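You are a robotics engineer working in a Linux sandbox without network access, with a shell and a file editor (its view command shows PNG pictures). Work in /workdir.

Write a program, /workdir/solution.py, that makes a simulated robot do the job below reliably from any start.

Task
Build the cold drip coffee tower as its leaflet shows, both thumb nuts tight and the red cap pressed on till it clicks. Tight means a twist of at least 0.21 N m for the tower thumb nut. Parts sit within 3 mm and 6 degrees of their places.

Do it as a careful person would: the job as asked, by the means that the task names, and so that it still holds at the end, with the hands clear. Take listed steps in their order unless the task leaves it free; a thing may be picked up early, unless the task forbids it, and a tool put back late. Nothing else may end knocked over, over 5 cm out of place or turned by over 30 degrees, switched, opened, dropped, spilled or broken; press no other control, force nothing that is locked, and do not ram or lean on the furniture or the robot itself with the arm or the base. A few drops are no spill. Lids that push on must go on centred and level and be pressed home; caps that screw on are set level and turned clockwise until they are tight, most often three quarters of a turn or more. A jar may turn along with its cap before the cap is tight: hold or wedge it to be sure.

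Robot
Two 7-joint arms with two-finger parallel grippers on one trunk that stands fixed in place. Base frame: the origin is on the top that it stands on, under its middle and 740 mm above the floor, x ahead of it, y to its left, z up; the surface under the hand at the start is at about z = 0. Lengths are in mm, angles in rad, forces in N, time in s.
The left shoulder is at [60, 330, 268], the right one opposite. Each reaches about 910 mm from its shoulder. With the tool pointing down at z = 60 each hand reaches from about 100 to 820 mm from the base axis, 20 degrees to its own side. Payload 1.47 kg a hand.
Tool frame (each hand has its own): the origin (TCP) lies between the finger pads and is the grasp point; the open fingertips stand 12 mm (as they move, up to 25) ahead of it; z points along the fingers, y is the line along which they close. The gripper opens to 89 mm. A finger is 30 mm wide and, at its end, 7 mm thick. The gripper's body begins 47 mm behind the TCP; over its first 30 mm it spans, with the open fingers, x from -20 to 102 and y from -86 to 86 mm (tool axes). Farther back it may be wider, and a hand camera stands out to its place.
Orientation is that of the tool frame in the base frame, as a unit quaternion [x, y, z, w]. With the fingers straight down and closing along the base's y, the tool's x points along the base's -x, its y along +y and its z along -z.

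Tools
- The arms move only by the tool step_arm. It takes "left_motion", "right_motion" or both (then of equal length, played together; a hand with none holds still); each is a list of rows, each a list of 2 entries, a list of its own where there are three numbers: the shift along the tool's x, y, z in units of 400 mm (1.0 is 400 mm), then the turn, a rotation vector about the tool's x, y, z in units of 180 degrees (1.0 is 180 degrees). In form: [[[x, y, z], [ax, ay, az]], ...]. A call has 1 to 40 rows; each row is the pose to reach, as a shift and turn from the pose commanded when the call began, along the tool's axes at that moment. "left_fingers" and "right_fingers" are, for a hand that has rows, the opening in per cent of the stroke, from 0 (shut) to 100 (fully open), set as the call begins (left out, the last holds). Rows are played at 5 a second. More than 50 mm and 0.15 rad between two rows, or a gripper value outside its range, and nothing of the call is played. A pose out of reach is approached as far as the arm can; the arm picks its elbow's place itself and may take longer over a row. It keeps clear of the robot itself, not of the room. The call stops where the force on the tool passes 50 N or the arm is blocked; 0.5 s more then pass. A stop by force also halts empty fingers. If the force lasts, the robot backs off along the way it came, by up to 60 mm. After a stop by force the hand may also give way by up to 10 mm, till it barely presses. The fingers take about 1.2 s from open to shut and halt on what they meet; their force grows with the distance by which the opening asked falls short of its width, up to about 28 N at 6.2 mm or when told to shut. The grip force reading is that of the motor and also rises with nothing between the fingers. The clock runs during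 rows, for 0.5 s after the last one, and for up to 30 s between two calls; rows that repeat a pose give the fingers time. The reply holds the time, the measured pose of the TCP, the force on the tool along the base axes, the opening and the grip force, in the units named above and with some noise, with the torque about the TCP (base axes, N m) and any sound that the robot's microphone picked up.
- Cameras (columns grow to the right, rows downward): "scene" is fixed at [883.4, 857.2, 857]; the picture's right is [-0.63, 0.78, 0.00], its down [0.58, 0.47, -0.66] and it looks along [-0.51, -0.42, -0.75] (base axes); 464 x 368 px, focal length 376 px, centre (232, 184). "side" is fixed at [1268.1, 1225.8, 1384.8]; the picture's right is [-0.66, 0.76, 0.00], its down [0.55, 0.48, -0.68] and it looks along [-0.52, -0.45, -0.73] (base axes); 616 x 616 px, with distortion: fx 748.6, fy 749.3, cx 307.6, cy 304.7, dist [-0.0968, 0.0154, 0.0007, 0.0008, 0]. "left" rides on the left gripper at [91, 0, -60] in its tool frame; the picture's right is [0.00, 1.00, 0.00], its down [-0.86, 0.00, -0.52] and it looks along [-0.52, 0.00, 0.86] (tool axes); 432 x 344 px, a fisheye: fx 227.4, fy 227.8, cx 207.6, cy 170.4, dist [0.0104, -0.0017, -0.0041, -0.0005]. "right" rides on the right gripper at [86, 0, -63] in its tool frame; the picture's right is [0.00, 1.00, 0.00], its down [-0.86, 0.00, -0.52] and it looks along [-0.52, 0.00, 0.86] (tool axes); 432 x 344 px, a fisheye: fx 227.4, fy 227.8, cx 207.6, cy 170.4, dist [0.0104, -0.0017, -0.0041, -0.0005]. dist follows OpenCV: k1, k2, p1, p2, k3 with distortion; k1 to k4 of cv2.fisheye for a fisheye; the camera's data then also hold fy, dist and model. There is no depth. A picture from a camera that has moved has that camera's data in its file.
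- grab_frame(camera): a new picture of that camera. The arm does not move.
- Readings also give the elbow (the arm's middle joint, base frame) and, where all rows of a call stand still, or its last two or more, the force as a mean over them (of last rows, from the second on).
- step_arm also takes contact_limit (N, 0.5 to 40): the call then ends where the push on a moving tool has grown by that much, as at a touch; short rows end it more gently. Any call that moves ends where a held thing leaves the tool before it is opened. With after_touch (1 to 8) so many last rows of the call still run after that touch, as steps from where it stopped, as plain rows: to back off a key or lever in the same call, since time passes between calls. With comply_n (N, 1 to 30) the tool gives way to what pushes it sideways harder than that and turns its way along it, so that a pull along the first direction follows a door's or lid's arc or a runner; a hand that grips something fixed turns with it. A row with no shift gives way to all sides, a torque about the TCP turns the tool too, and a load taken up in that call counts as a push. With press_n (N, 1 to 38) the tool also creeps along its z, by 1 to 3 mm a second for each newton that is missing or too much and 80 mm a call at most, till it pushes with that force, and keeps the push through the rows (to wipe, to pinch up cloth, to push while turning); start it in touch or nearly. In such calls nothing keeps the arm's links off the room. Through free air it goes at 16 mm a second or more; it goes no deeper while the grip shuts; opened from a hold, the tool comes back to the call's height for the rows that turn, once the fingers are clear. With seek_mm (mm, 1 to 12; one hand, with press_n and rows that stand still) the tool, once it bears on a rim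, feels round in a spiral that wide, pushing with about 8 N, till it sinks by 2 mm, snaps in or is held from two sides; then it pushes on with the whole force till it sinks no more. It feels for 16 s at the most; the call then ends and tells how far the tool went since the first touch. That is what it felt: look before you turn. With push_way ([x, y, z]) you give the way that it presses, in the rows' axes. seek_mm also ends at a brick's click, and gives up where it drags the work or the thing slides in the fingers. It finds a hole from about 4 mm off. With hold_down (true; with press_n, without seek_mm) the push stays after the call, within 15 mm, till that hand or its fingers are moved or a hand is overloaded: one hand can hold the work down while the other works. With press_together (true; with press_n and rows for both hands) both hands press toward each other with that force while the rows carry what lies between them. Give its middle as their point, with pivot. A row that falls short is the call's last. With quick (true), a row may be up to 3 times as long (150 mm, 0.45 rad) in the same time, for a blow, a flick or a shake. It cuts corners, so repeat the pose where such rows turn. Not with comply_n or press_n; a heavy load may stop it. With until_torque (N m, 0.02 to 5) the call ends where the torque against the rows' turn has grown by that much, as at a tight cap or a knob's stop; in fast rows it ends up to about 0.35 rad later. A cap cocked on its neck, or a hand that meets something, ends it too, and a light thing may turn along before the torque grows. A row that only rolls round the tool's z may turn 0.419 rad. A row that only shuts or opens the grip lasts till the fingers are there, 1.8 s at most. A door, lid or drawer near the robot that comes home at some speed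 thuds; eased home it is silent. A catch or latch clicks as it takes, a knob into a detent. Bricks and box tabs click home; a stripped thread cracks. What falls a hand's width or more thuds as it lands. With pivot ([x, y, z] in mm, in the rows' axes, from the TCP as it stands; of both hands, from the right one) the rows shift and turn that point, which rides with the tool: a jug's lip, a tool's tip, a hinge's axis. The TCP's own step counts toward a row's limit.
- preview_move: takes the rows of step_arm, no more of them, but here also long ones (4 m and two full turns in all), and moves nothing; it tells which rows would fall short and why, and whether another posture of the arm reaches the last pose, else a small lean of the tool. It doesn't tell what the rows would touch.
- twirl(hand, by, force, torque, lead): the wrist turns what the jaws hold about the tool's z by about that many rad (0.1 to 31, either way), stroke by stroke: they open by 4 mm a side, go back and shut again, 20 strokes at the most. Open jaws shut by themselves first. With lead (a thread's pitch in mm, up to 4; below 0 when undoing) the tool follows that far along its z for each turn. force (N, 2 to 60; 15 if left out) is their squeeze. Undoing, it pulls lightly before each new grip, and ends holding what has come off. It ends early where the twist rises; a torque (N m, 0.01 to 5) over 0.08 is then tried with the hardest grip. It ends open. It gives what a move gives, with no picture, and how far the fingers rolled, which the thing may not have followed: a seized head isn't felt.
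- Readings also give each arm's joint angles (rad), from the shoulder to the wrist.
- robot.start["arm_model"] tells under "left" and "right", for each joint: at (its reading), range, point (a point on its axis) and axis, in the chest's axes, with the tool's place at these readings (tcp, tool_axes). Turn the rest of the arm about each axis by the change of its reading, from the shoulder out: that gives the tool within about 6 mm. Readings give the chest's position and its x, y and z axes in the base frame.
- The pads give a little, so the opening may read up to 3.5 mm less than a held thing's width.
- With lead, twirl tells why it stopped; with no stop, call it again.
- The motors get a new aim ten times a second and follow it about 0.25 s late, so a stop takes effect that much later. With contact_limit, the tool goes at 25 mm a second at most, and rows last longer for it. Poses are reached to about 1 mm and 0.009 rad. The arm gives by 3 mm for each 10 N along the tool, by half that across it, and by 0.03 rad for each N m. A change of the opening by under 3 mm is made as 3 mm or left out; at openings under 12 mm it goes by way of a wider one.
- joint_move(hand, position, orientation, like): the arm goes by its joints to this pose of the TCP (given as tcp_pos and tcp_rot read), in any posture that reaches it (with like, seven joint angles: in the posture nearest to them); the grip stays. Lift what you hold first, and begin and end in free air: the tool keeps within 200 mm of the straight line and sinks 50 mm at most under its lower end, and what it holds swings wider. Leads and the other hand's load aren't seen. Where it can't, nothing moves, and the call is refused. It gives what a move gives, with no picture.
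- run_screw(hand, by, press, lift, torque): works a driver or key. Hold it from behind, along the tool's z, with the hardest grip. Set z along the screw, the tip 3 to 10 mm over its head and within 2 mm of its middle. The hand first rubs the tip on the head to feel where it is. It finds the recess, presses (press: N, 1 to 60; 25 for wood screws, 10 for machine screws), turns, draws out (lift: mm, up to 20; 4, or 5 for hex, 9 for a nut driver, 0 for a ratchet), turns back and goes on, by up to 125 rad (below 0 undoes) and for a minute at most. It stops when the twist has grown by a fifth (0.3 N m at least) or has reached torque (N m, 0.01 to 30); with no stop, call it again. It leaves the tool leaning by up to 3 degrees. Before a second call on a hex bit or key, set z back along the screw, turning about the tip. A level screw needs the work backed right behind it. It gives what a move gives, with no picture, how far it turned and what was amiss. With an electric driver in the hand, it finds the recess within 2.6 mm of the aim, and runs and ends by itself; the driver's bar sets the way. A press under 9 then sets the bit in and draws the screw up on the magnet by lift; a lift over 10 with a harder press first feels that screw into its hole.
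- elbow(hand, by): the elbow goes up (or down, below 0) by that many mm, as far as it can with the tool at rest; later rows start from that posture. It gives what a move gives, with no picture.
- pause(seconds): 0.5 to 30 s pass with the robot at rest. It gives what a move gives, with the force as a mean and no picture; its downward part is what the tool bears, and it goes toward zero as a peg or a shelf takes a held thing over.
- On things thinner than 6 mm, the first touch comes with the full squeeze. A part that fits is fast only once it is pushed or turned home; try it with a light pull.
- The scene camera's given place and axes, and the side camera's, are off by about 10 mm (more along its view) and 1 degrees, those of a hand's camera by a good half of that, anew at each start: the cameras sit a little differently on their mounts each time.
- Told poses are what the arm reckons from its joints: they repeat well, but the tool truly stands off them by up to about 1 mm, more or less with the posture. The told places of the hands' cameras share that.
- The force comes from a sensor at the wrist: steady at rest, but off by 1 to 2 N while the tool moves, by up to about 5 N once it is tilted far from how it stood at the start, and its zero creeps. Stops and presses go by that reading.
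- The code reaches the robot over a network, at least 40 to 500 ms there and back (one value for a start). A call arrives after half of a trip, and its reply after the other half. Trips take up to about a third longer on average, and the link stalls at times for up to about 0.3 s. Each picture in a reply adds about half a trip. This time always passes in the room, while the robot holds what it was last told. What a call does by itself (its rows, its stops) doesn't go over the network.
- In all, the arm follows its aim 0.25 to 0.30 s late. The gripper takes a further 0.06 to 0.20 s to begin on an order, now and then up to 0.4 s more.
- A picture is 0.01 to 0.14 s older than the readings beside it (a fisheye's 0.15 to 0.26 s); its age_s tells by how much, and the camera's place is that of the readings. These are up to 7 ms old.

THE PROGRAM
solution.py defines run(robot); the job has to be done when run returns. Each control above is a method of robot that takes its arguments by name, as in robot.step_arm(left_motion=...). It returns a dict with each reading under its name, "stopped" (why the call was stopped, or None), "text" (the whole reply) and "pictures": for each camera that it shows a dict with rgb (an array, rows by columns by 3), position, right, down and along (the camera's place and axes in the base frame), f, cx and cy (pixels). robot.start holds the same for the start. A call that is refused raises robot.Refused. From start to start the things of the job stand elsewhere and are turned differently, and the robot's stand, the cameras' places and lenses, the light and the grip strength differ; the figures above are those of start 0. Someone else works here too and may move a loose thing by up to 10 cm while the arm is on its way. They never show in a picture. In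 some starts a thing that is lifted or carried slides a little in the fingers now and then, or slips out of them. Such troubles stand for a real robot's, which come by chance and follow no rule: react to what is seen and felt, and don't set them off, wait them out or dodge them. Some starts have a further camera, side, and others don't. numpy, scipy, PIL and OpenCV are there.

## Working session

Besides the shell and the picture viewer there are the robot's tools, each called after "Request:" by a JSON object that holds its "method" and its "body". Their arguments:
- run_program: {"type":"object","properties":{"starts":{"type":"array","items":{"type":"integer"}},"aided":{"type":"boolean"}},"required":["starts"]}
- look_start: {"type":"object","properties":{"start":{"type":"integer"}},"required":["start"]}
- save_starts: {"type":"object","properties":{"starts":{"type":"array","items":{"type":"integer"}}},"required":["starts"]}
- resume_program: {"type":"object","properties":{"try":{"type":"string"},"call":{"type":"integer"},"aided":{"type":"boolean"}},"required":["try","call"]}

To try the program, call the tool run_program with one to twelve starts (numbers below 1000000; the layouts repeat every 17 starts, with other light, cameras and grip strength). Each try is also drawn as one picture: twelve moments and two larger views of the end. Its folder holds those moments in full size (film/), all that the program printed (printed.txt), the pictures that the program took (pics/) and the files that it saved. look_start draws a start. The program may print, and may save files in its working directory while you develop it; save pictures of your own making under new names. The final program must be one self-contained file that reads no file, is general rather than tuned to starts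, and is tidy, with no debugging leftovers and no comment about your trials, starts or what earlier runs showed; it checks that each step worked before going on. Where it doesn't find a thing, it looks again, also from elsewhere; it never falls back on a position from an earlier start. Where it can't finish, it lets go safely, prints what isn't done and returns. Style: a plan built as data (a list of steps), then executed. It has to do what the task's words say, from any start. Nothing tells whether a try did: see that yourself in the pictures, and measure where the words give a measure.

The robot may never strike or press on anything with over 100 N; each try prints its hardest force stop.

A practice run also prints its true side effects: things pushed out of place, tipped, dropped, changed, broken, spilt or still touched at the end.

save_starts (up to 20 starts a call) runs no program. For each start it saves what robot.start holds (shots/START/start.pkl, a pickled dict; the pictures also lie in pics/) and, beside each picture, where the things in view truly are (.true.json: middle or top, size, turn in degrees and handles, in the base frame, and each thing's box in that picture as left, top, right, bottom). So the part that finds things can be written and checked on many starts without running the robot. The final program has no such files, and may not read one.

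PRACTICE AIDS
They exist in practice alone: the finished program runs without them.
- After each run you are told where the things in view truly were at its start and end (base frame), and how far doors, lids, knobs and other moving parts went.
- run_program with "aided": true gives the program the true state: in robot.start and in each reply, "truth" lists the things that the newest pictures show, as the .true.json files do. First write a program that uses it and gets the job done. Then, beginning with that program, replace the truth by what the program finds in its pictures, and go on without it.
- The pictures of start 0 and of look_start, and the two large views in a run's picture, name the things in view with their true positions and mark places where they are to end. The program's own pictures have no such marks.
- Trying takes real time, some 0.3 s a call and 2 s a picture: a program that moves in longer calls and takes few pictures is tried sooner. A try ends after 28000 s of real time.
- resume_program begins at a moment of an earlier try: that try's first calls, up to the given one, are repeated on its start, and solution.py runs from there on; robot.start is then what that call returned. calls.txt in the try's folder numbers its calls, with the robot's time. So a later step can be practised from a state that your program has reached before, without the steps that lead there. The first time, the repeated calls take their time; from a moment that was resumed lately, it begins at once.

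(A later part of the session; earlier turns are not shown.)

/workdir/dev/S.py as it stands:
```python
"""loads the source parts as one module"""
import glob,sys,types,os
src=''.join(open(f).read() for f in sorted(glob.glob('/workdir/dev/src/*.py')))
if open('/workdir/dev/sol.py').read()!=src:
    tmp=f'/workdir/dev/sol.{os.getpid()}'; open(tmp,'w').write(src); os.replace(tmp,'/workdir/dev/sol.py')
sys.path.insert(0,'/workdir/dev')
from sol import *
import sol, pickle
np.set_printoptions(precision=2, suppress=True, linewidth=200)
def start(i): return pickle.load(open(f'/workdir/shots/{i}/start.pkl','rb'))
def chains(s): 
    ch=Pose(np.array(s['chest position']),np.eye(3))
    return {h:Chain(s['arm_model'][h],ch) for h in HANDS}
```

```bash
cd /workdir/dev/src && cat 70_build.py; cd ..; cat devrun.py rec.py mk.py
```

```text
# ---------------------------------------------------------------- handling the parts

@dataclass(frozen=True)
class Grip:
    width: float
    tips: float       # height of the fingertips over the part's foot


GRIPS = {
    "carafe": Grip(58, 26), "shelf": Grip(16.5, 2), "cup": Grip(48.4, 33), "sieve": Grip(11.2, 53.5),
    "spreader": Grip(52, 4), "sleeve": Grip(22, 48), "nut": Grip(30, 4), "jar": Grip(58.4, 36),
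    "valve": Grip(7.8, 60), "lid": Grip(58, 7.5), "cap": Grip(21.4, 2.5),
}
YAWS = np.radians(np.arange(0, 360, 15))
PITCHES = (0, 0.25, -0.25, 0.5, -0.5)
SEARCH = [radius * heading(2 * np.pi * k / count) for radius, count in ((1.2, 6), (2.3, 10)) for k in range(count)]
ROOM_TO_TAKE, ROOM_TO_LEAVE = 18.0, 8.0
HOVER = 18.0
STRAINED = 1.8
UNLIKENESS = np.float32([0.1, 0, 0.4, 0, 0.5, 0.1, 0.08])


@dataclass(frozen=True)
class Grasp:
    """The tool's pose in a part's axes (standing for all the part's likenesses) and the width between the fingers."""
    tool: Pose
    width: float

    def opening(self, room):
        return min(self.width + room, WIDEST)


def grasp_at(tips, axes, width):
    return Grasp(Pose(tips, axes) @ Pose(-fingertip(width) * UP), width)


def leaning_grasp(tips, yaw, pitch, width):
    """A grasp across a part's axis; where the fingers have to stay high for their lean, their lower half grips."""
    axes, least = fingers_down(yaw, pitch), 2 + 15 * abs(np.sin(pitch))
    aside = 6 * np.sign(axes[2, 0]) * (least > tips + 4)
    return grasp_at(max(tips, least) * UP + aside * heading(yaw), axes, width)


def grasps(kind):
    """The grasps with which a part can be fitted into the tower."""
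    grip = GRIPS[kind]
    if kind == "shelf":
        return [grasp_at(28.6 * heading(at) + grip.tips * UP, fingers_down(at + side * np.pi / 2), grip.width)
                for at, side in ((np.radians(80), 1), (np.radians(100), -1))]
    return [leaning_grasp(grip.tips, 0, pitch, grip.width) for pitch in PITCHES]


def passing_grasps(kind):
    """Further grasps, good enough to take a part to a better place on the table."""
    grip = GRIPS[kind]
    if kind == "shelf":
        return [leaning_grasp(grip.tips, yaw, pitch, 74) for pitch in PITCHES for yaw in (0, 0.7, -0.7)]
    return [leaning_grasp(grip.tips, 0, pitch, grip.width) for pitch in (-0.8, 0.8)]


def likenesses(kind, pose):
    """The poses that a part cannot be told apart in."""
    return [pose @ upright(0, 0, 0, yaw) for yaw in ((0, np.pi) if kind == "shelf" else YAWS)]


def height_of(thing):
    return thing.pose(np.vstack(pieces(thing.kind)))[:, 2].max()


@dataclass(frozen=True)
class Errand:
    """One arm's way of taking a part from its origin to a place, with its postures over both."""
    arm: Arm
    grasp: Grasp
    origin: Pose
    above: np.ndarray
    place: Pose
    hover: np.ndarray


class Hands:
    """Picks parts up, sets them down and fits them together."""

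    def __init__(self, bench, scout):
        self.bench, self.scout = bench, scout

    def ways_to(self, arm, part, pose, grasp, room):
        """Approaches to a grasp on a part at a pose; their numbers are those of its likenesses."""
        opening = grasp.opening(room)
        return self.bench.approaches(arm, [likeness @ grasp.tool for likeness in likenesses(part.kind, pose)],
                                     hand_balls(opening), laden_balls(opening, part, grasp.tool.inv()), [part])

    def errand(self, part, arm, grasp, origin, starts, place, ends, height):
        """Joins one of the approaches to a part's origin with one of those to its place; None if none can be joined."""
        if not starts or not ends:
            return None
        hand = laden_balls(grasp.width, part, grasp.tool.inv())
        firsts, lasts = (np.float32([way.bottom for way in ways]) for ways in (starts, ends))
        costs = np.add.outer([way.cost + 0.03 * np.abs(way.top - arm.q) @ JOINT_COST for way in starts], [way.cost for way in ends])
        costs += np.abs(firsts[:, None] - lasts) @ UNLIKENESS
        for _ in range(6):
            i, j = np.unravel_index(costs.argmin(), costs.shape)
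            start, end = starts[i], ends[j]
            likeness = likenesses(part.kind, place)[end.number]
            hover = arm.chain.follow(end.top, stepped([arm.chain.pose(end.top), (likeness @ grasp.tool).raised(height)], 30))
            if len(hover) and self.bench.haul(arm, start.bottom, hover[-1], height + 4, hand, part):
                return Errand(arm, grasp, likenesses(part.kind, origin)[start.number], start.top, likeness, hover[-1])
            costs += 2 * np.outer(*(np.exp(-np.abs(rows - rows[k]) @ JOINT_COST) for rows, k in ((firsts, i), (lasts, j))))
        return None

    def choices(self, part, pose, options, room):
        """The arms and grasps with which a part can be handled at a pose, with their approaches; strained ones last."""
        strained = []
        for grasp in options:
            for arm in self.bench.handiest(pose.p):
                ways = self.ways_to(arm, part, pose, grasp, room)
                if ways and ways[0].cost < STRAINED + 8 / room:
                    yield arm, grasp, ways
                elif ways:
                    strained.append((arm, grasp, ways))
        yield from sorted(strained, key=lambda choice: choice[2][0].cost)

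    def delivery(self, part, origin, place, height, placers):
        """The errand of the first of the placers that can take a part from an origin, or None."""
        errands = (self.errand(part, arm, grasp, origin, self.ways_to(arm, part, origin, grasp, ROOM_TO_TAKE), place, ends, height)
                   for arm, grasp, ends in placers)
        return next(filter(None, errands), None)

    def removal(self, part, spot, pickers):
        """The errand of the first of the pickers that can take a part to a spot of the table, or None."""
        errands = (self.errand(part, arm, grasp, part.pose, starts, spot, self.ways_to(arm, part, spot, grasp, ROOM_TO_LEAVE), HOVER)
                   for arm, grasp, starts in pickers)
        return next(filter(None, errands), None)

    def free_spots(self, part, arms):
        """Bare places of the table, those that are easiest for these arms first."""
        bench = self.bench
        spots = np.array([(x, y, 0.0) for x in range(-100, 800, 50) for y in range(-600, 900, 50)])
        radius = np.linalg.norm(np.vstack(pieces(part.kind))[:, :2], axis=1).max()
        clutter = np.array(bench.clutter([part]))
        clutter[:, 7] = 0
        room = np.minimum(bench.floor_space(spots) - 40, distances(spots, clutter).min(1)) - radius
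        strain = sum((arm.reach(spots) - 420) ** 2 for arm in arms) / 100 ** 2
        order = np.argsort(strain + 150 / np.maximum(room, 1) + np.linalg.norm(spots - part.pose.p, axis=1) / 150)
        return [upright(*spots[k], yaw) for k in order[room[order] > 20][:12]
                for yaw in ((0, np.pi / 2) if part.kind == "shelf" else (0,))]

    def fetch(self, part, place, height):
        """Brings a part to so high over its place; if no grasp suits both ends, by way of a free spot."""
        options = grasps(part.kind)
        placers, again = itertools.tee(self.choices(part, place, options, ROOM_TO_LEAVE))
        errand = self.delivery(part, part.pose, place, height, placers)
        if not errand:
            placers = list(again)[:2]
            pickers = list(itertools.islice(self.choices(part, part.pose, options + passing_grasps(part.kind), ROOM_TO_TAKE), 2))
            if not placers or not pickers:
                raise Trouble(f"no arm can {'take' if placers else 'set'} the {part.kind} there")
            for spot in self.free_spots(part, [pickers[0][0], placers[0][0]]):
                errand = self.delivery(part, spot, place, height, placers)
                passing = errand and self.removal(part, spot, pickers)
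                if passing:
                    self.take(part, passing)
                    self.set_down(passing.arm, passing.place)
                    break
            else:
                raise Trouble(f"there is no room to pass the {part.kind} on")
        self.take(part, errand)
        return errand

    def take(self, part, errand):
        """Picks a part up and carries it to over its place."""
        bench, arm, grasp = self.bench, errand.arm, errand.grasp
        part.pose = errand.origin
        bench.travel(arm, errand.above)
        arm.fingers(grasp.opening(ROOM_TO_TAKE))
        self.confirm(arm, part)
        tips = (part.pose @ grasp.tool)(fingertip(grasp.width) * UP)
        arm.move((part.pose @ grasp.tool).raised(max(height_of(part) - tips[2], 0) + 15), step=20, rest=2)
        self.confirm(arm, part)
        arm.move(part.pose @ grasp.tool, step=5, contact_limit=8)
        arm.fingers(0)
        if abs(arm.opening + 0.8 - grasp.width) > 3:
            raise Trouble(f"the fingers shut to {arm.opening:.0f} mm on the {part.kind}")
        fit([(arm.look(), part)], {part: standing(part, 3)}, bench.things)
        arm.grip(part)
        arm.move(arm.aim.raised(20), step=8)
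        self.carry(arm, errand.place, errand.hover)

    def confirm(self, arm, part):
        """Makes sure from above that a part is where it was, and measures it."""
        view, before = arm.look(), part.pose
        self.scout.take_stock([view], part.pose.p, 200, part)
        if part not in self.bench.loose:
            raise Trouble(f"the {part.kind} is not where it was")
        fit([(view, part)], {part: standing(part, 10)}, self.bench.things, (6, 4, 2.5, 1.5, 1.5))
        if np.linalg.norm(part.pose.p - before.p) > 12:
            raise Trouble(f"the {part.kind} has moved")

    def carry(self, arm, place, last):
        drop = (arm.chain.pose(last) @ arm.hold).p[2] - place.p[2] + 4
        haul = self.bench.haul(arm, arm.q, last, drop, arm.hand(), arm.load)
        if not haul:
            arm.shunned.append(last)
            raise Trouble(f"there is no free way for the {arm.load.kind}")
        before, swivel, after = haul
        arm.tour(before)
        arm.swing(swivel)
        arm.tour(after)

    def set_down(self, arm, spot):
        """Sets the held part on the table right under it."""
        part = arm.load
        self.sight_load(arm, arm.look())
        arm.glide((spot @ arm.hold.inv()).raised(-5), step=1.5, contact_limit=4)
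        self.let_go(arm)
        part.pose = spot

    def put_away(self, arm):
        """Takes the held part to a free spot and leaves it there."""
        part = arm.load
        self.bench.rise(arm)
        for spot in self.free_spots(part, [arm]):
            errand = self.removal(part, spot, [(arm, Grasp(arm.hold.inv(), arm.opening), [Approach(0, 0, arm.q, arm.q)])])
            if errand:
                self.carry(arm, errand.place, errand.hover)
                return self.set_down(arm, errand.place)
        raise Trouble(f"there is no room to put the {part.kind} down")

    def let_go(self, arm):
        arm.load = None
        arm.fingers(min(arm.opening + 1 + ROOM_TO_LEAVE, WIDEST))
        arm.move(arm.aim.raised(25), step=10, rest=2)

    def sight_load(self, arm, view):
        """Measures how the held part sits in the fingers, where it may have slid down."""
        part, others = arm.load, [thing for thing in self.bench.things if thing is not arm.load]
        trials = []
        for slid in (0, 2.5, 5, 7.5, 10):
            trial = Thing(part.kind, (arm.tool @ arm.hold).raised(-slid))
            spread = np.array([0.8, 0.8, 1.5 if slid else 0.1, 0.02, 0.02, 0.03 * (part.kind == "shelf")])
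            trials.append((agreement(fit([(view, trial)], {trial: spread}, others)) + 0.05 * (not slid), trial.pose))
        score, part.pose = max(trials, key=lambda trial: trial[0])
        arm.hold = arm.tool.inv() @ part.pose
        return score

    def place_of(self, step, mate=None):
        """Where a step's part belongs: on the base's axis or a post, or in line with what takes it."""
        base = self.bench.base.pose
        under = mate.pose if mate else base
        return upright(*under([step.x, 0, 0])[:2], step.seat, under.yaw if step.mate == "posts" else base.yaw)

    def sight(self, arm, step):
        """Measures the held part and its place in one picture, so that the camera's errors cancel."""
        bench, view = self.bench, arm.look()
        self.scout.follow_tower(view)
        if step.mate == "posts":
            mate = Thing("posts", bench.base.pose)
        else:
            mate = [part for part in bench.tower if part.kind == step.mate][-1]
        if mate is not bench.base:
            fit([(view, mate)], {mate: np.array([1, 1, 0.2, 0, 0, 0.005 * (mate.kind == "posts")])}, bench.things[1:], (2.5, 1.5, 1.5))
        self.sight_load(arm, view)
        return self.place_of(step, mate)

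    def seat(self, arm, step, likeness):
        """Lowers the held part into its place, feeling round for the way in wherever it comes to rest too high."""
        twist, ledges = self.place_of(step).inv() @ likeness, np.subtract(step.ledges, step.seat)
        place = self.sight(arm, step) @ upright(0, 0, 0, twist.yaw)
        arm.move((place @ arm.hold.inv()).raised(ledges[0] + 4), step=3, rest=2)
        place = self.sight(arm, step) @ upright(0, 0, 0, twist.yaw)
        goal = place @ arm.hold.inv()
        arm.move(goal.raised(ledges[0] + 2), step=3)
        untried, offset, rim = list(SEARCH), np.zeros(3), ledges[0]
        for _ in range(2 * len(SEARCH)):
            height = self.lower(arm, goal.shifted(offset), ledges)
            if height < min(0.4 * ledges[-1], 8):
                return place
            if height < rim - 5.5:
                untried, rim = [offset + each for each in SEARCH], height
            arm.glide(goal.shifted(offset).raised(height + 1.5), step=2)
            if len(SEARCH) - len(untried) == 6:
                self.sight_load(arm, arm.look())
                goal, height = place @ arm.hold.inv(), (arm.tool @ arm.hold).p[2] - step.seat - 1.5
                if height < ledges[-1] - 1:
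                    arm.glide(goal.raised(height + 1.5), step=1, contact_limit=4)
                    self.lower(arm, goal, ledges)
                    return place
            if not untried:
                break
            push = arm.read("contact_force") * [1, 1, 0]
            lead = offset + 1.2 * unit(push) if np.linalg.norm(push) > 1.5 else np.mean(untried, 0)
            offset = untried.pop(np.linalg.norm(untried - lead, axis=1).argmin())
            arm.glide(goal.shifted(offset).raised(height + 1.5), step=1, contact_limit=4)
        raise Trouble(f"the {arm.load.kind} does not go in")

    def lower(self, arm, goal, ledges):
        """Goes down toward the goal till something is met, slowly where that may be; gives the height left."""
        slow = [(ledge + 4, ledge - 5) for ledge in ledges] + [(7, -3)]
        heights = [arm.aim.p[2] - goal.p[2]]
        while heights[-1] > -3:
            heights.append(heights[-1] - (1.4 if any(high + 3 > heights[-1] > low for high, low in slow) else 4))
        for first in range(1, len(heights), 38):
            if arm.glide_through([goal.raised(height) for height in heights[first:first + 38]], contact_limit=4):
                break
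        return arm.tool.p[2] - goal.p[2]


np.set_printoptions(precision=1, suppress=True, linewidth=200)
_run=run; _carry=Builder.carry_out; STOP=None; SKIP=set(); _R=[None]; _B=[None]
def note(*a): open('notes.txt','a').write(' '.join(map(str,a))+'\n')
_KEY={'base':'base','carafe':'carafe','shelf':'shelf','cup':'cup','sieve':'sieve','spreader':'spreader','sleeve':'sleeve','nut':'nut','jar':'water jar','valve':'drip valve','lid':'lid','cap':'cap'}
def true_of(kind,p):
    for n,k,r in _R[0].log[::-1]:
        if n=='grab_frame':
            T=[t for t in r.get('truth',[]) if t['name'].endswith(_KEY[kind])]
            if not T: return '(no truth)'
            t=min(T,key=lambda t:np.linalg.norm(np.r_[t['centre'][:2],t['foot_top_z'][0]]-p)); return f"err {p-np.r_[t['centre'][:2],t['foot_top_z'][0]]} true z {t['foot_top_z'][0]} tilt {t['tilt']}"
def _dump(tag,**k):
    B=_B[0].bench; P=lambda p:None if p is None else (p.p,p.R)
    with open('looks.pkl','ab') as f: pickle.dump(dict(tag=tag,n=_R[0].n,tower=[(t.kind,P(t.pose)) for t in B.tower],loose=[(t.kind,P(t.pose)) for t in B.loose],furniture=[(t.kind,P(t.pose)) for t in B.furniture],top=B.top,room=B.room,missing=list(B.missing),arms=[dict(mount=P(a.mount.pose),paint=a.mount.paint,hold=P(a.hold),load=a.load and B.loose.index(a.load) if a.load in B.loose else None,rest=a.rest) for a in B.arms],**k),f)
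def _wrap(cls,name,say):
    f=getattr(cls,name)
    def g(self,*a,**k):
        if name in('inspect','sight_load','confirm','sight'): _dump(name)
        r=f(self,*a,**k); note('  ',_R[0].n,name,*say(self,r,*a)); return r
    setattr(cls,name,g)
_wrap(Builder,'inspect',lambda s,r,arm,part,*a:(part.kind,round(float(r[0]),2),'seen-thought',r[1].p-part.pose.p,true_of(part.kind,r[1].p)))
_wrap(Hands,'sight_load',lambda s,r,arm,*a:(round(float(r),2),'hold',arm.hold.p,'tilt',round(np.degrees(arm.load.pose.tilt),1),true_of(arm.load.kind,arm.load.pose.p)))
_wrap(Hands,'confirm',lambda s,r,arm,part:(arm.side,true_of(part.kind,part.pose.p)))
_wrap(Hands,'sight',lambda s,r,arm,step:('place-base',r.p-s.place_of(step).p,'base',true_of('base',s.bench.base.pose.p)))
_wrap(Hands,'lower',lambda s,r,arm,*a:(round(float(r),1),'F',arm.read('contact_force')))
_wrap(Scout,'follow_tower',lambda s,r,v:(round(float(r),2),))
_wrap(Hands,'carry',lambda s,r,arm,*a:(arm.side,np.round(arm.q,1)))
def _co(self,step):
    R=self.bench.link.robot; _B[0]=self
    if STOP and str(step).startswith(STOP): raise Trouble('dev stop')
    note(f'== {R.n} {self.bench.link.reading["time_s"]:.0f}s {step}'); _dump('step',step=str(step))
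    if step.kind in SKIP: return
    try: return _carry(self,step)
    except Trouble as e:
        print('GAVE UP',step,e)
        if step.kind in('shelf','sleeve') : raise
        SKIP.update({'cup':['sieve','spreader'],'jar':['valve','lid','cap'],'valve':['cap'],'cap':['cap']}.get(step.kind,[]))
        if step.kind=='nut' and step.action=='set': SKIP.add('nut')
        self.empty_hands()
Builder.carry_out=_co
_print=print
def print(*a,**k):
    note('PRINT',_R[0].n,*a); _print(f'[{_R[0].n}]',*[str(x)[:170] for x in a],**k)
    if 'slipped' in str(a):
        _R[0].pause(seconds=3)
        for c in ('scene','left'): _R[0].grab_frame(camera=c)
def run(robot):
    _R[0]=Rec(robot)
    _run(_R[0])
import pickle, time as _time
REPLAY=None
class Rec:
    """development recorder; with REPLAY=(run folder, call) it feeds the logged replies first"""
    def __init__(s, robot):
        s._r=robot; s.Refused=robot.Refused; s.old=[]; s.start=robot.start
        if REPLAY:
            log=[]
            with open(f'/workdir/runs/{REPLAY[0]}/log.pkl','rb') as f:
                while len(log)<=REPLAY[1]: log.append(pickle.load(f))
            s.start=log[0][2]; s.old=log[1:]
        s.log=[]; s.f=open('log.pkl','wb'); s.add(('start',{},s.start))
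    def add(s,e): s.log.append((e[0],None,{'truth':e[2].get('truth',[])})); pickle.dump(e,s.f); s.f.flush()
    def __getattr__(s,name):
        f=getattr(s._r,name)
        def g(**kw):
            if s.old:
                n,k,r=s.old.pop(0)
                assert n==name,(n,name,len(s.log))
                if not s.old: print('---- live from here',flush=True)
            else:
                try: r=f(**kw)
                except s.Refused as e: r={'refused':str(e)}
            s.add((name,kw,r))
            if 'refused' in r: raise s.Refused(r['refused'])
            return r
        return g
    @property
    def n(s): return len(s.log)-1
"""solution.py = src parts + dev additions"""
import sys,glob
src=''.join(open(f).read() for f in sorted(glob.glob('/workdir/dev/src/*.py')))
for f in sys.argv[1:]: src+='\n\n'+(f if '=' in f else open('/workdir/dev/'+f).read())
open('/workdir/solution.py','w').write(src)
compile(src,'s','exec')
```

```bash
cd /workdir/dev; cat lg.py st.py fake.py par.sh; ls /workdir/runs | tail -15; nproc
```

```text
"""lg.py run from to : compact call log"""
from viz import *
log=load_log(sys.argv[1]); a=int(sys.argv[2]) if len(sys.argv)>2 else 0; b=int(sys.argv[3]) if len(sys.argv)>3 else len(log)
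np.set_printoptions(precision=1,suppress=True)
side='left'
for k,(n,kw,r) in enumerate(log):
    side=kw.get('hand') or ([h for h in HANDS if h+'_motion' in kw] or [side])[0]
    if not a<=k<=b: continue
    if 'refused' in r: print(k,n,'REFUSED',r['refused']); continue
    if n=='grab_frame': print(k,'pic',kw['camera']); continue
    if n=='start': continue
    o={x:(round(float(v),1) if np.isscalar(v) and not isinstance(v,str) else v) for x,v in kw.items() if 'motion' not in x and x not in('position','orientation','like','hand')}
    ex=''
    if n=='joint_move': ex=f"like {np.round(kw['like'],2).tolist()} got {r[side+'_joint angles']}"
    if n=='step_arm': m=kw[side+'_motion']; ex=f"{len(m)}x {np.array(m[-1][0])*400}"
    print(k,f"{r['time_s']:.0f}s",n[:5],side[0],ex,*[f'{x.replace(side+"_","")}={v}' for x,v in o.items()],'|',r[side+'_tcp_pos'],'F',r[side+'_contact_force'],'o',r[side+'_opening'],(r['stopped'] or '').replace('the force on the tool changed by as much as was asked','CONTACT').split('; the comm')[0],r.get('heard',''),*[x for x in r if 'leant' in x],np.round(r[side+'_joint angles'],2).tolist() if len(sys.argv)>4 and n!='joint_move' else '')
"""state at a look: st(run, n) -> view, things"""
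from viz import *
_c={}
def looks(run):
    if run not in _c:
        L=[]
        with open(glob.glob(f'/workdir/runs/{run}*/looks.pkl')[0],'rb') as f:
            try:
                while 1: L.append(pickle.load(f))
            except EOFError: pass
        _c.clear(); _c[run]=(L,log_views(run))
    return _c[run]
def state(run,k,which=-1):
    """the view of call k with the bench's state last dumped at or before it"""
    L,(V,M,log)=looks(run); d=[l for l in L if l['n']<=k][which]; v=[v for v in V if v.k==k][0]
    a=d['arms'][HANDS.index(v.hand)]; v.mount.pose=Pose(*a['mount']); v.mount.paint=a['paint']
    T=lambda key:[Thing(n,Pose(*p)) for n,p in d[key]]
    tower,loose=T('tower'),T('loose'); load=loose[a['load']] if a['load'] is not None else None
    if load: load.pose=v.pose@Pose(*a['hold'])
    return v,tower,loose,load,d
"""kinematic stand-in for the robot: checks planning on the recorded layouts"""
from S import *
import time
class Refused(Exception): pass
class Fake:
    Refused=Refused
    def __init__(s,i):
        s.start=start(i); s.ch=chains(s.start); s.q={h:np.array(s.start[h+'_joint angles']) for h in HANDS}; s.open={h:88.8 for h in HANDS}; s.t=0; s.worst=(99,''); s.jm=0; s.n=0
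    def reply(s,stopped=None,text=''):
        r={'stopped':stopped,'text':text,'time_s':s.t}; s.n+=1
        for h in HANDS:
            p=s.ch[h].pose(s.q[h]); r|={h+'_tcp_pos':p.p,h+'_tcp_rot':Rotation.from_matrix(p.R).as_quat(),h+'_joint angles':s.q[h],h+'_opening':s.open[h],h+'_contact_force':np.zeros(3),h+'_gripper_force':0,h+'_moment':np.zeros(3)}
        return r
    def step_arm(s,**k):
        h=[h for h in HANDS if h+'_motion' in k][0]; p0=s.ch[h].pose(s.q[h]); rows=k[h+'_motion']; assert len(rows)<=40; assert np.linalg.norm(np.diff([[0,0,0]]+[r[0] for r in rows],axis=0),axis=1).max()*400<50
        Q=s.ch[h].follow(s.q[h],[p0@Pose(400*np.array(a),turn(np.pi*np.array(b))) for a,b in rows]); s.t+=.2*len(rows)+.8
        if len(Q)<len(rows) or s.ch[h].slack(Q).min()<-.06:
            a,b=rows[-1]; Q,_=s.ch[h].solve(p0@Pose(400*np.array(a),turn(np.pi*np.array(b)))); s.odd=getattr(s,'odd',0)+1
            if not len(Q): return s.reply('out of reach')
            Q=Q[[np.argmin(np.abs(Q-s.q[h]).sum(1))]]
        s.q[h]=Q[-1]
        if h+'_fingers' in k: s.open[h]=max(k[h+'_fingers']*.888,s.width if k[h+'_fingers']==0 else 0)
        return s.reply(text='click')
    def joint_move(s,hand,like,**k): s.q[hand]=np.array(like); s.jm+=1; s.t+=2; return s.reply()
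    def pause(s,seconds): s.t+=seconds; return s.reply()
    def twirl(s,**k): s.t+=150; return s.reply('the twist at the wrist rose')
def world(i,seed=None):
    d=pickle.load(open(f'/workdir/dev/lay/{i}.pkl','rb')); T=[Thing(k,upright(*p[:2],0,y)) for k,p,y in d['things']]
    return d['table'],Thing('leaflet',upright(*d['leaflet'][0][:2],0,d['leaflet'][1])),T
def simulate(i,seed=None,verbose=False):
    F=Fake(i); b=Builder(F); B=b.bench; (cx,cy,w,h,a),leaf,T=world(i); notes=[]
    for arm in B.arms[::-1]:
        arm.look=lambda:None; assert len(b.scout.look_round(arm,SURVEY_SPOTS[arm.side],420,4))==4; arm.rest=arm.q
    B.top=block(cx,cy,0,0,half=(w,h),yaw=a); B.room=[block(*upright(cx,cy,0,a)([0,h+1000-WALL_TRIM,0])[:2],0,2000,half=(3000,1000),yaw=a)]; B.furniture=[leaf]
    B.tower=[t for t in T if t.kind=='base']; B.loose=[t for t in T if t.kind!='base']
    if seed is not None:
        R=np.random.default_rng(seed)
        for t in B.tower+B.loose:
            for _ in range(200):
                old=t.pose; t.pose=upright(*(old.p[:2]+R.normal(size=2)*(20 if t.kind=='base' else 40)),0,R.uniform(-3.2,3.2)); bl=thing_balls(t); P=np.column_stack([t.pose(bl[:,:3]),bl[:,3]])
                if gaps([P],[x for u in B.things if u is not t for x in thing_blocks(u)])[0]>22 and (B.floor_space(P[:,:3]*[1,1,0])-P[:,3]).min()>(25 if t.kind!='base' else 40): break
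                t.pose=old
    for arm in B.arms[::-1]: B.park(arm)
    B.missing=[]
    H=b.hands; sol.fit=lambda *a,**k:[]; H.confirm=lambda *a:None; b.scout.follow_tower=lambda v:1; H.sight_load=lambda *a:1
    b.inspect=lambda arm,part,lows=0:(1,part.pose if part.kind!='nut' else upright(*part.pose.p[:2],196))
    H.lower=lambda arm,goal,level:(arm.move(goal),0)[1]
    take=H.take; carry=H.carry
    def tk(part,e): F.width=e.grasp.width; g=e.grasp.tool; notes.append(f"{'f'*int(e.above[5]<0)}{e.arm.side[0].upper()}{'' if abs(g.R[2,0])<.01 else f'{g.R[2,0]:+.1f}'}"); return take(part,e)
    def cr(arm,*a):
        n=F.jm; carry(arm,*a)
        if F.jm>n: notes[-1]+=f's{F.jm-n}'
        if arm.q[5]<0: notes[-1]+='f'
    H.take=tk; H.carry=cr; out=[]; t0=time.time()
    for st in PLAN:
        notes.clear(); F.width=0
        try: getattr(b,st.action)(st); out.append(st.kind[:3]+':'+'>'.join(notes) if notes else st.action[:3])
        except Trouble as e:
            out.append(f'[[{st}: {e}]]')
            for arm in B.arms: arm.load=None; F.q[arm.side]=arm.rest; B.link.call('pause',seconds=0); arm.aim=arm.tool
            if st.action=='set':
                p=[p for p in B.loose if p.kind==st.kind][0]; B.loose.remove(p); p.pose=H.place_of(st); B.tower.append(p)
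    print(i,seed,B.base.pose.p[:2].round(),' '.join(out),f'| sim {F.t:.0f}s {F.n} calls odd {getattr(F,"odd",0)} cpu {time.time()-t0:.0f}s',flush=True)
if __name__=='__main__':
    for a in sys.argv[1:]:
        a=int(a); simulate(a%17,a if a>16 else None)
#!/bin/bash
# par.sh script args... : splits the args over two processes
export OMP_NUM_THREADS=1 OPENBLAS_NUM_THREADS=1 OPENCV_FOR_THREADS_NUM=1
s=$1; shift; a=("$@"); [ ${#a[@]} = 0 ] && a=($(seq 0 16)); h=$(( (${#a[@]}+1)/2 ))
python $s ${a[@]:0:h} > /tmp/o1.txt 2>&1 &
[ ${#a[@]} -gt 1 ] && python $s ${a[@]:h} > /tmp/o2.txt 2>&1 || : ; wait; cat /tmp/o1.txt; [ ${#a[@]} -gt 1 ] && cat /tmp/o2.txt
019_start119
020_start119
020_start120
020_start122
021_start118
022_start118
023_start136
023_start138
023_start142
023_start143
023_start144
023_start146
023_start149
023_start150
023_start152
2
```

View /workdir/start0/pics/000_side.png

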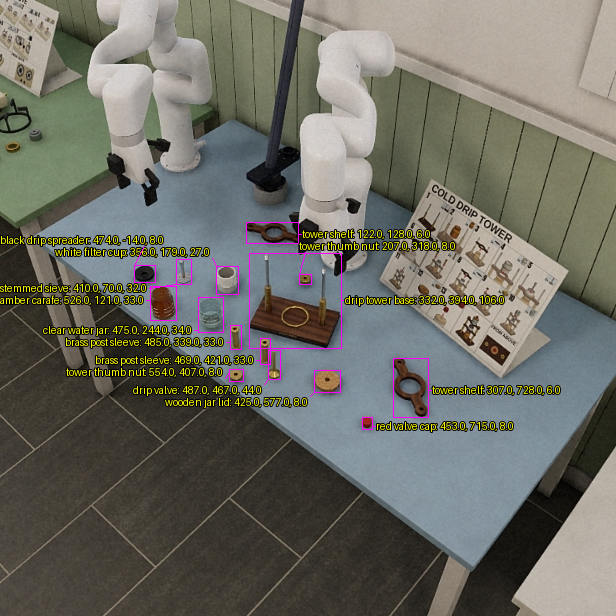

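```bash
cd /workdir/dev; cat slips.py slides.py | head -60; python slips.py 2>&1 | tail -30; python slides.py 2>&1 | tail -30; grep -h follow_tower ../runs/023_*/notes.txt | awk '{print $3}' | sort -n | awk '{a[NR]=$1} END{print a[1],a[2],a[5],a[int(NR*.05)],a[int(NR*.5)],a[NR],NR}'
```

```text
"""lists slip-outs in logs"""
from viz import *
import os
for run in sys.argv[1:]:
  for path in sorted(glob.glob(f'/workdir/runs/{run}*/log.pkl')):
    try: log=load_log(path)
    except Exception as e: continue
    last=None; grip=None
    for k,(n,kw,r) in enumerate(log):
        if 'left_tcp_pos' not in r: continue
        for h in HANDS:
            if kw.get(h+'_fingers',100)<=0 or (h+'_fingers' in kw and r[h+'_gripper_force']>10): grip=(k,h,r['time_s'],r[h+'_tcp_pos'],r[h+'_opening'])
        if r.get('stopped') and 'left the tool' in r['stopped'] and grip:
            h=grip[1]; p=np.array(grip[3])
            before=[t for _,_,x in log[:k] for t in x.get('truth') or [] if np.linalg.norm(np.subtract(t['centre'],p)[:2])<32]
            nm=before[-1]['name'] if before else '?'
            after=[t for _,_,x in log[k:k+25] for t in x.get('truth') or [] if t['name']==nm]
            heard=[l for l in r['text'].split('\n') if 'heard' in l]
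            print(path.split('/')[-2],k,n,nm,'gripped',grip[3],f'open {grip[4]} | call from',last[h+'_tcp_pos'],f"+{last['time_s']-grip[2]:.1f}s to",r[h+'_tcp_pos'],f"+{r['time_s']-grip[2]:.1f}s open",r[h+'_opening'],heard,'->',[(t['centre'],t.get('tilt')) for t in after[:2]])
        last=r
"""in-hand slides from the truth"""
from viz import *
for run in sys.argv[1:]:
    V,M,log=log_views(run); first=None; out=[]; n=0
    for v in V:
        if v.reading[v.hand+'_gripper_force']<10 or not v.truth or v.opening<3: first=None; continue
        tip=v.pose(fingertip(v.opening)*UP); t=min(v.truth,key=lambda t:np.linalg.norm((np.subtract(t['centre'],tip))*[1,1,.3]))
        d=v.pose.inv()(t['centre'])
        if first is None: first=d; n+=1; t0=v.reading['time_s']; continue
        if np.linalg.norm(d-first)>2.2: out.append(f"{v.k}:{t['name'].split()[-1]} {(d-first).round(0)} tilt{t['tilt']} +{v.reading['time_s']-t0:.0f}s"); first=d
    print(run,n,'picks, N',np.median([v.reading[v.hand+'_gripper_force'] for v in V if v.reading[v.hand+'_gripper_force']>10]),*out)
0.26 0.34 0.37 0.46 0.59 0.81 540
```

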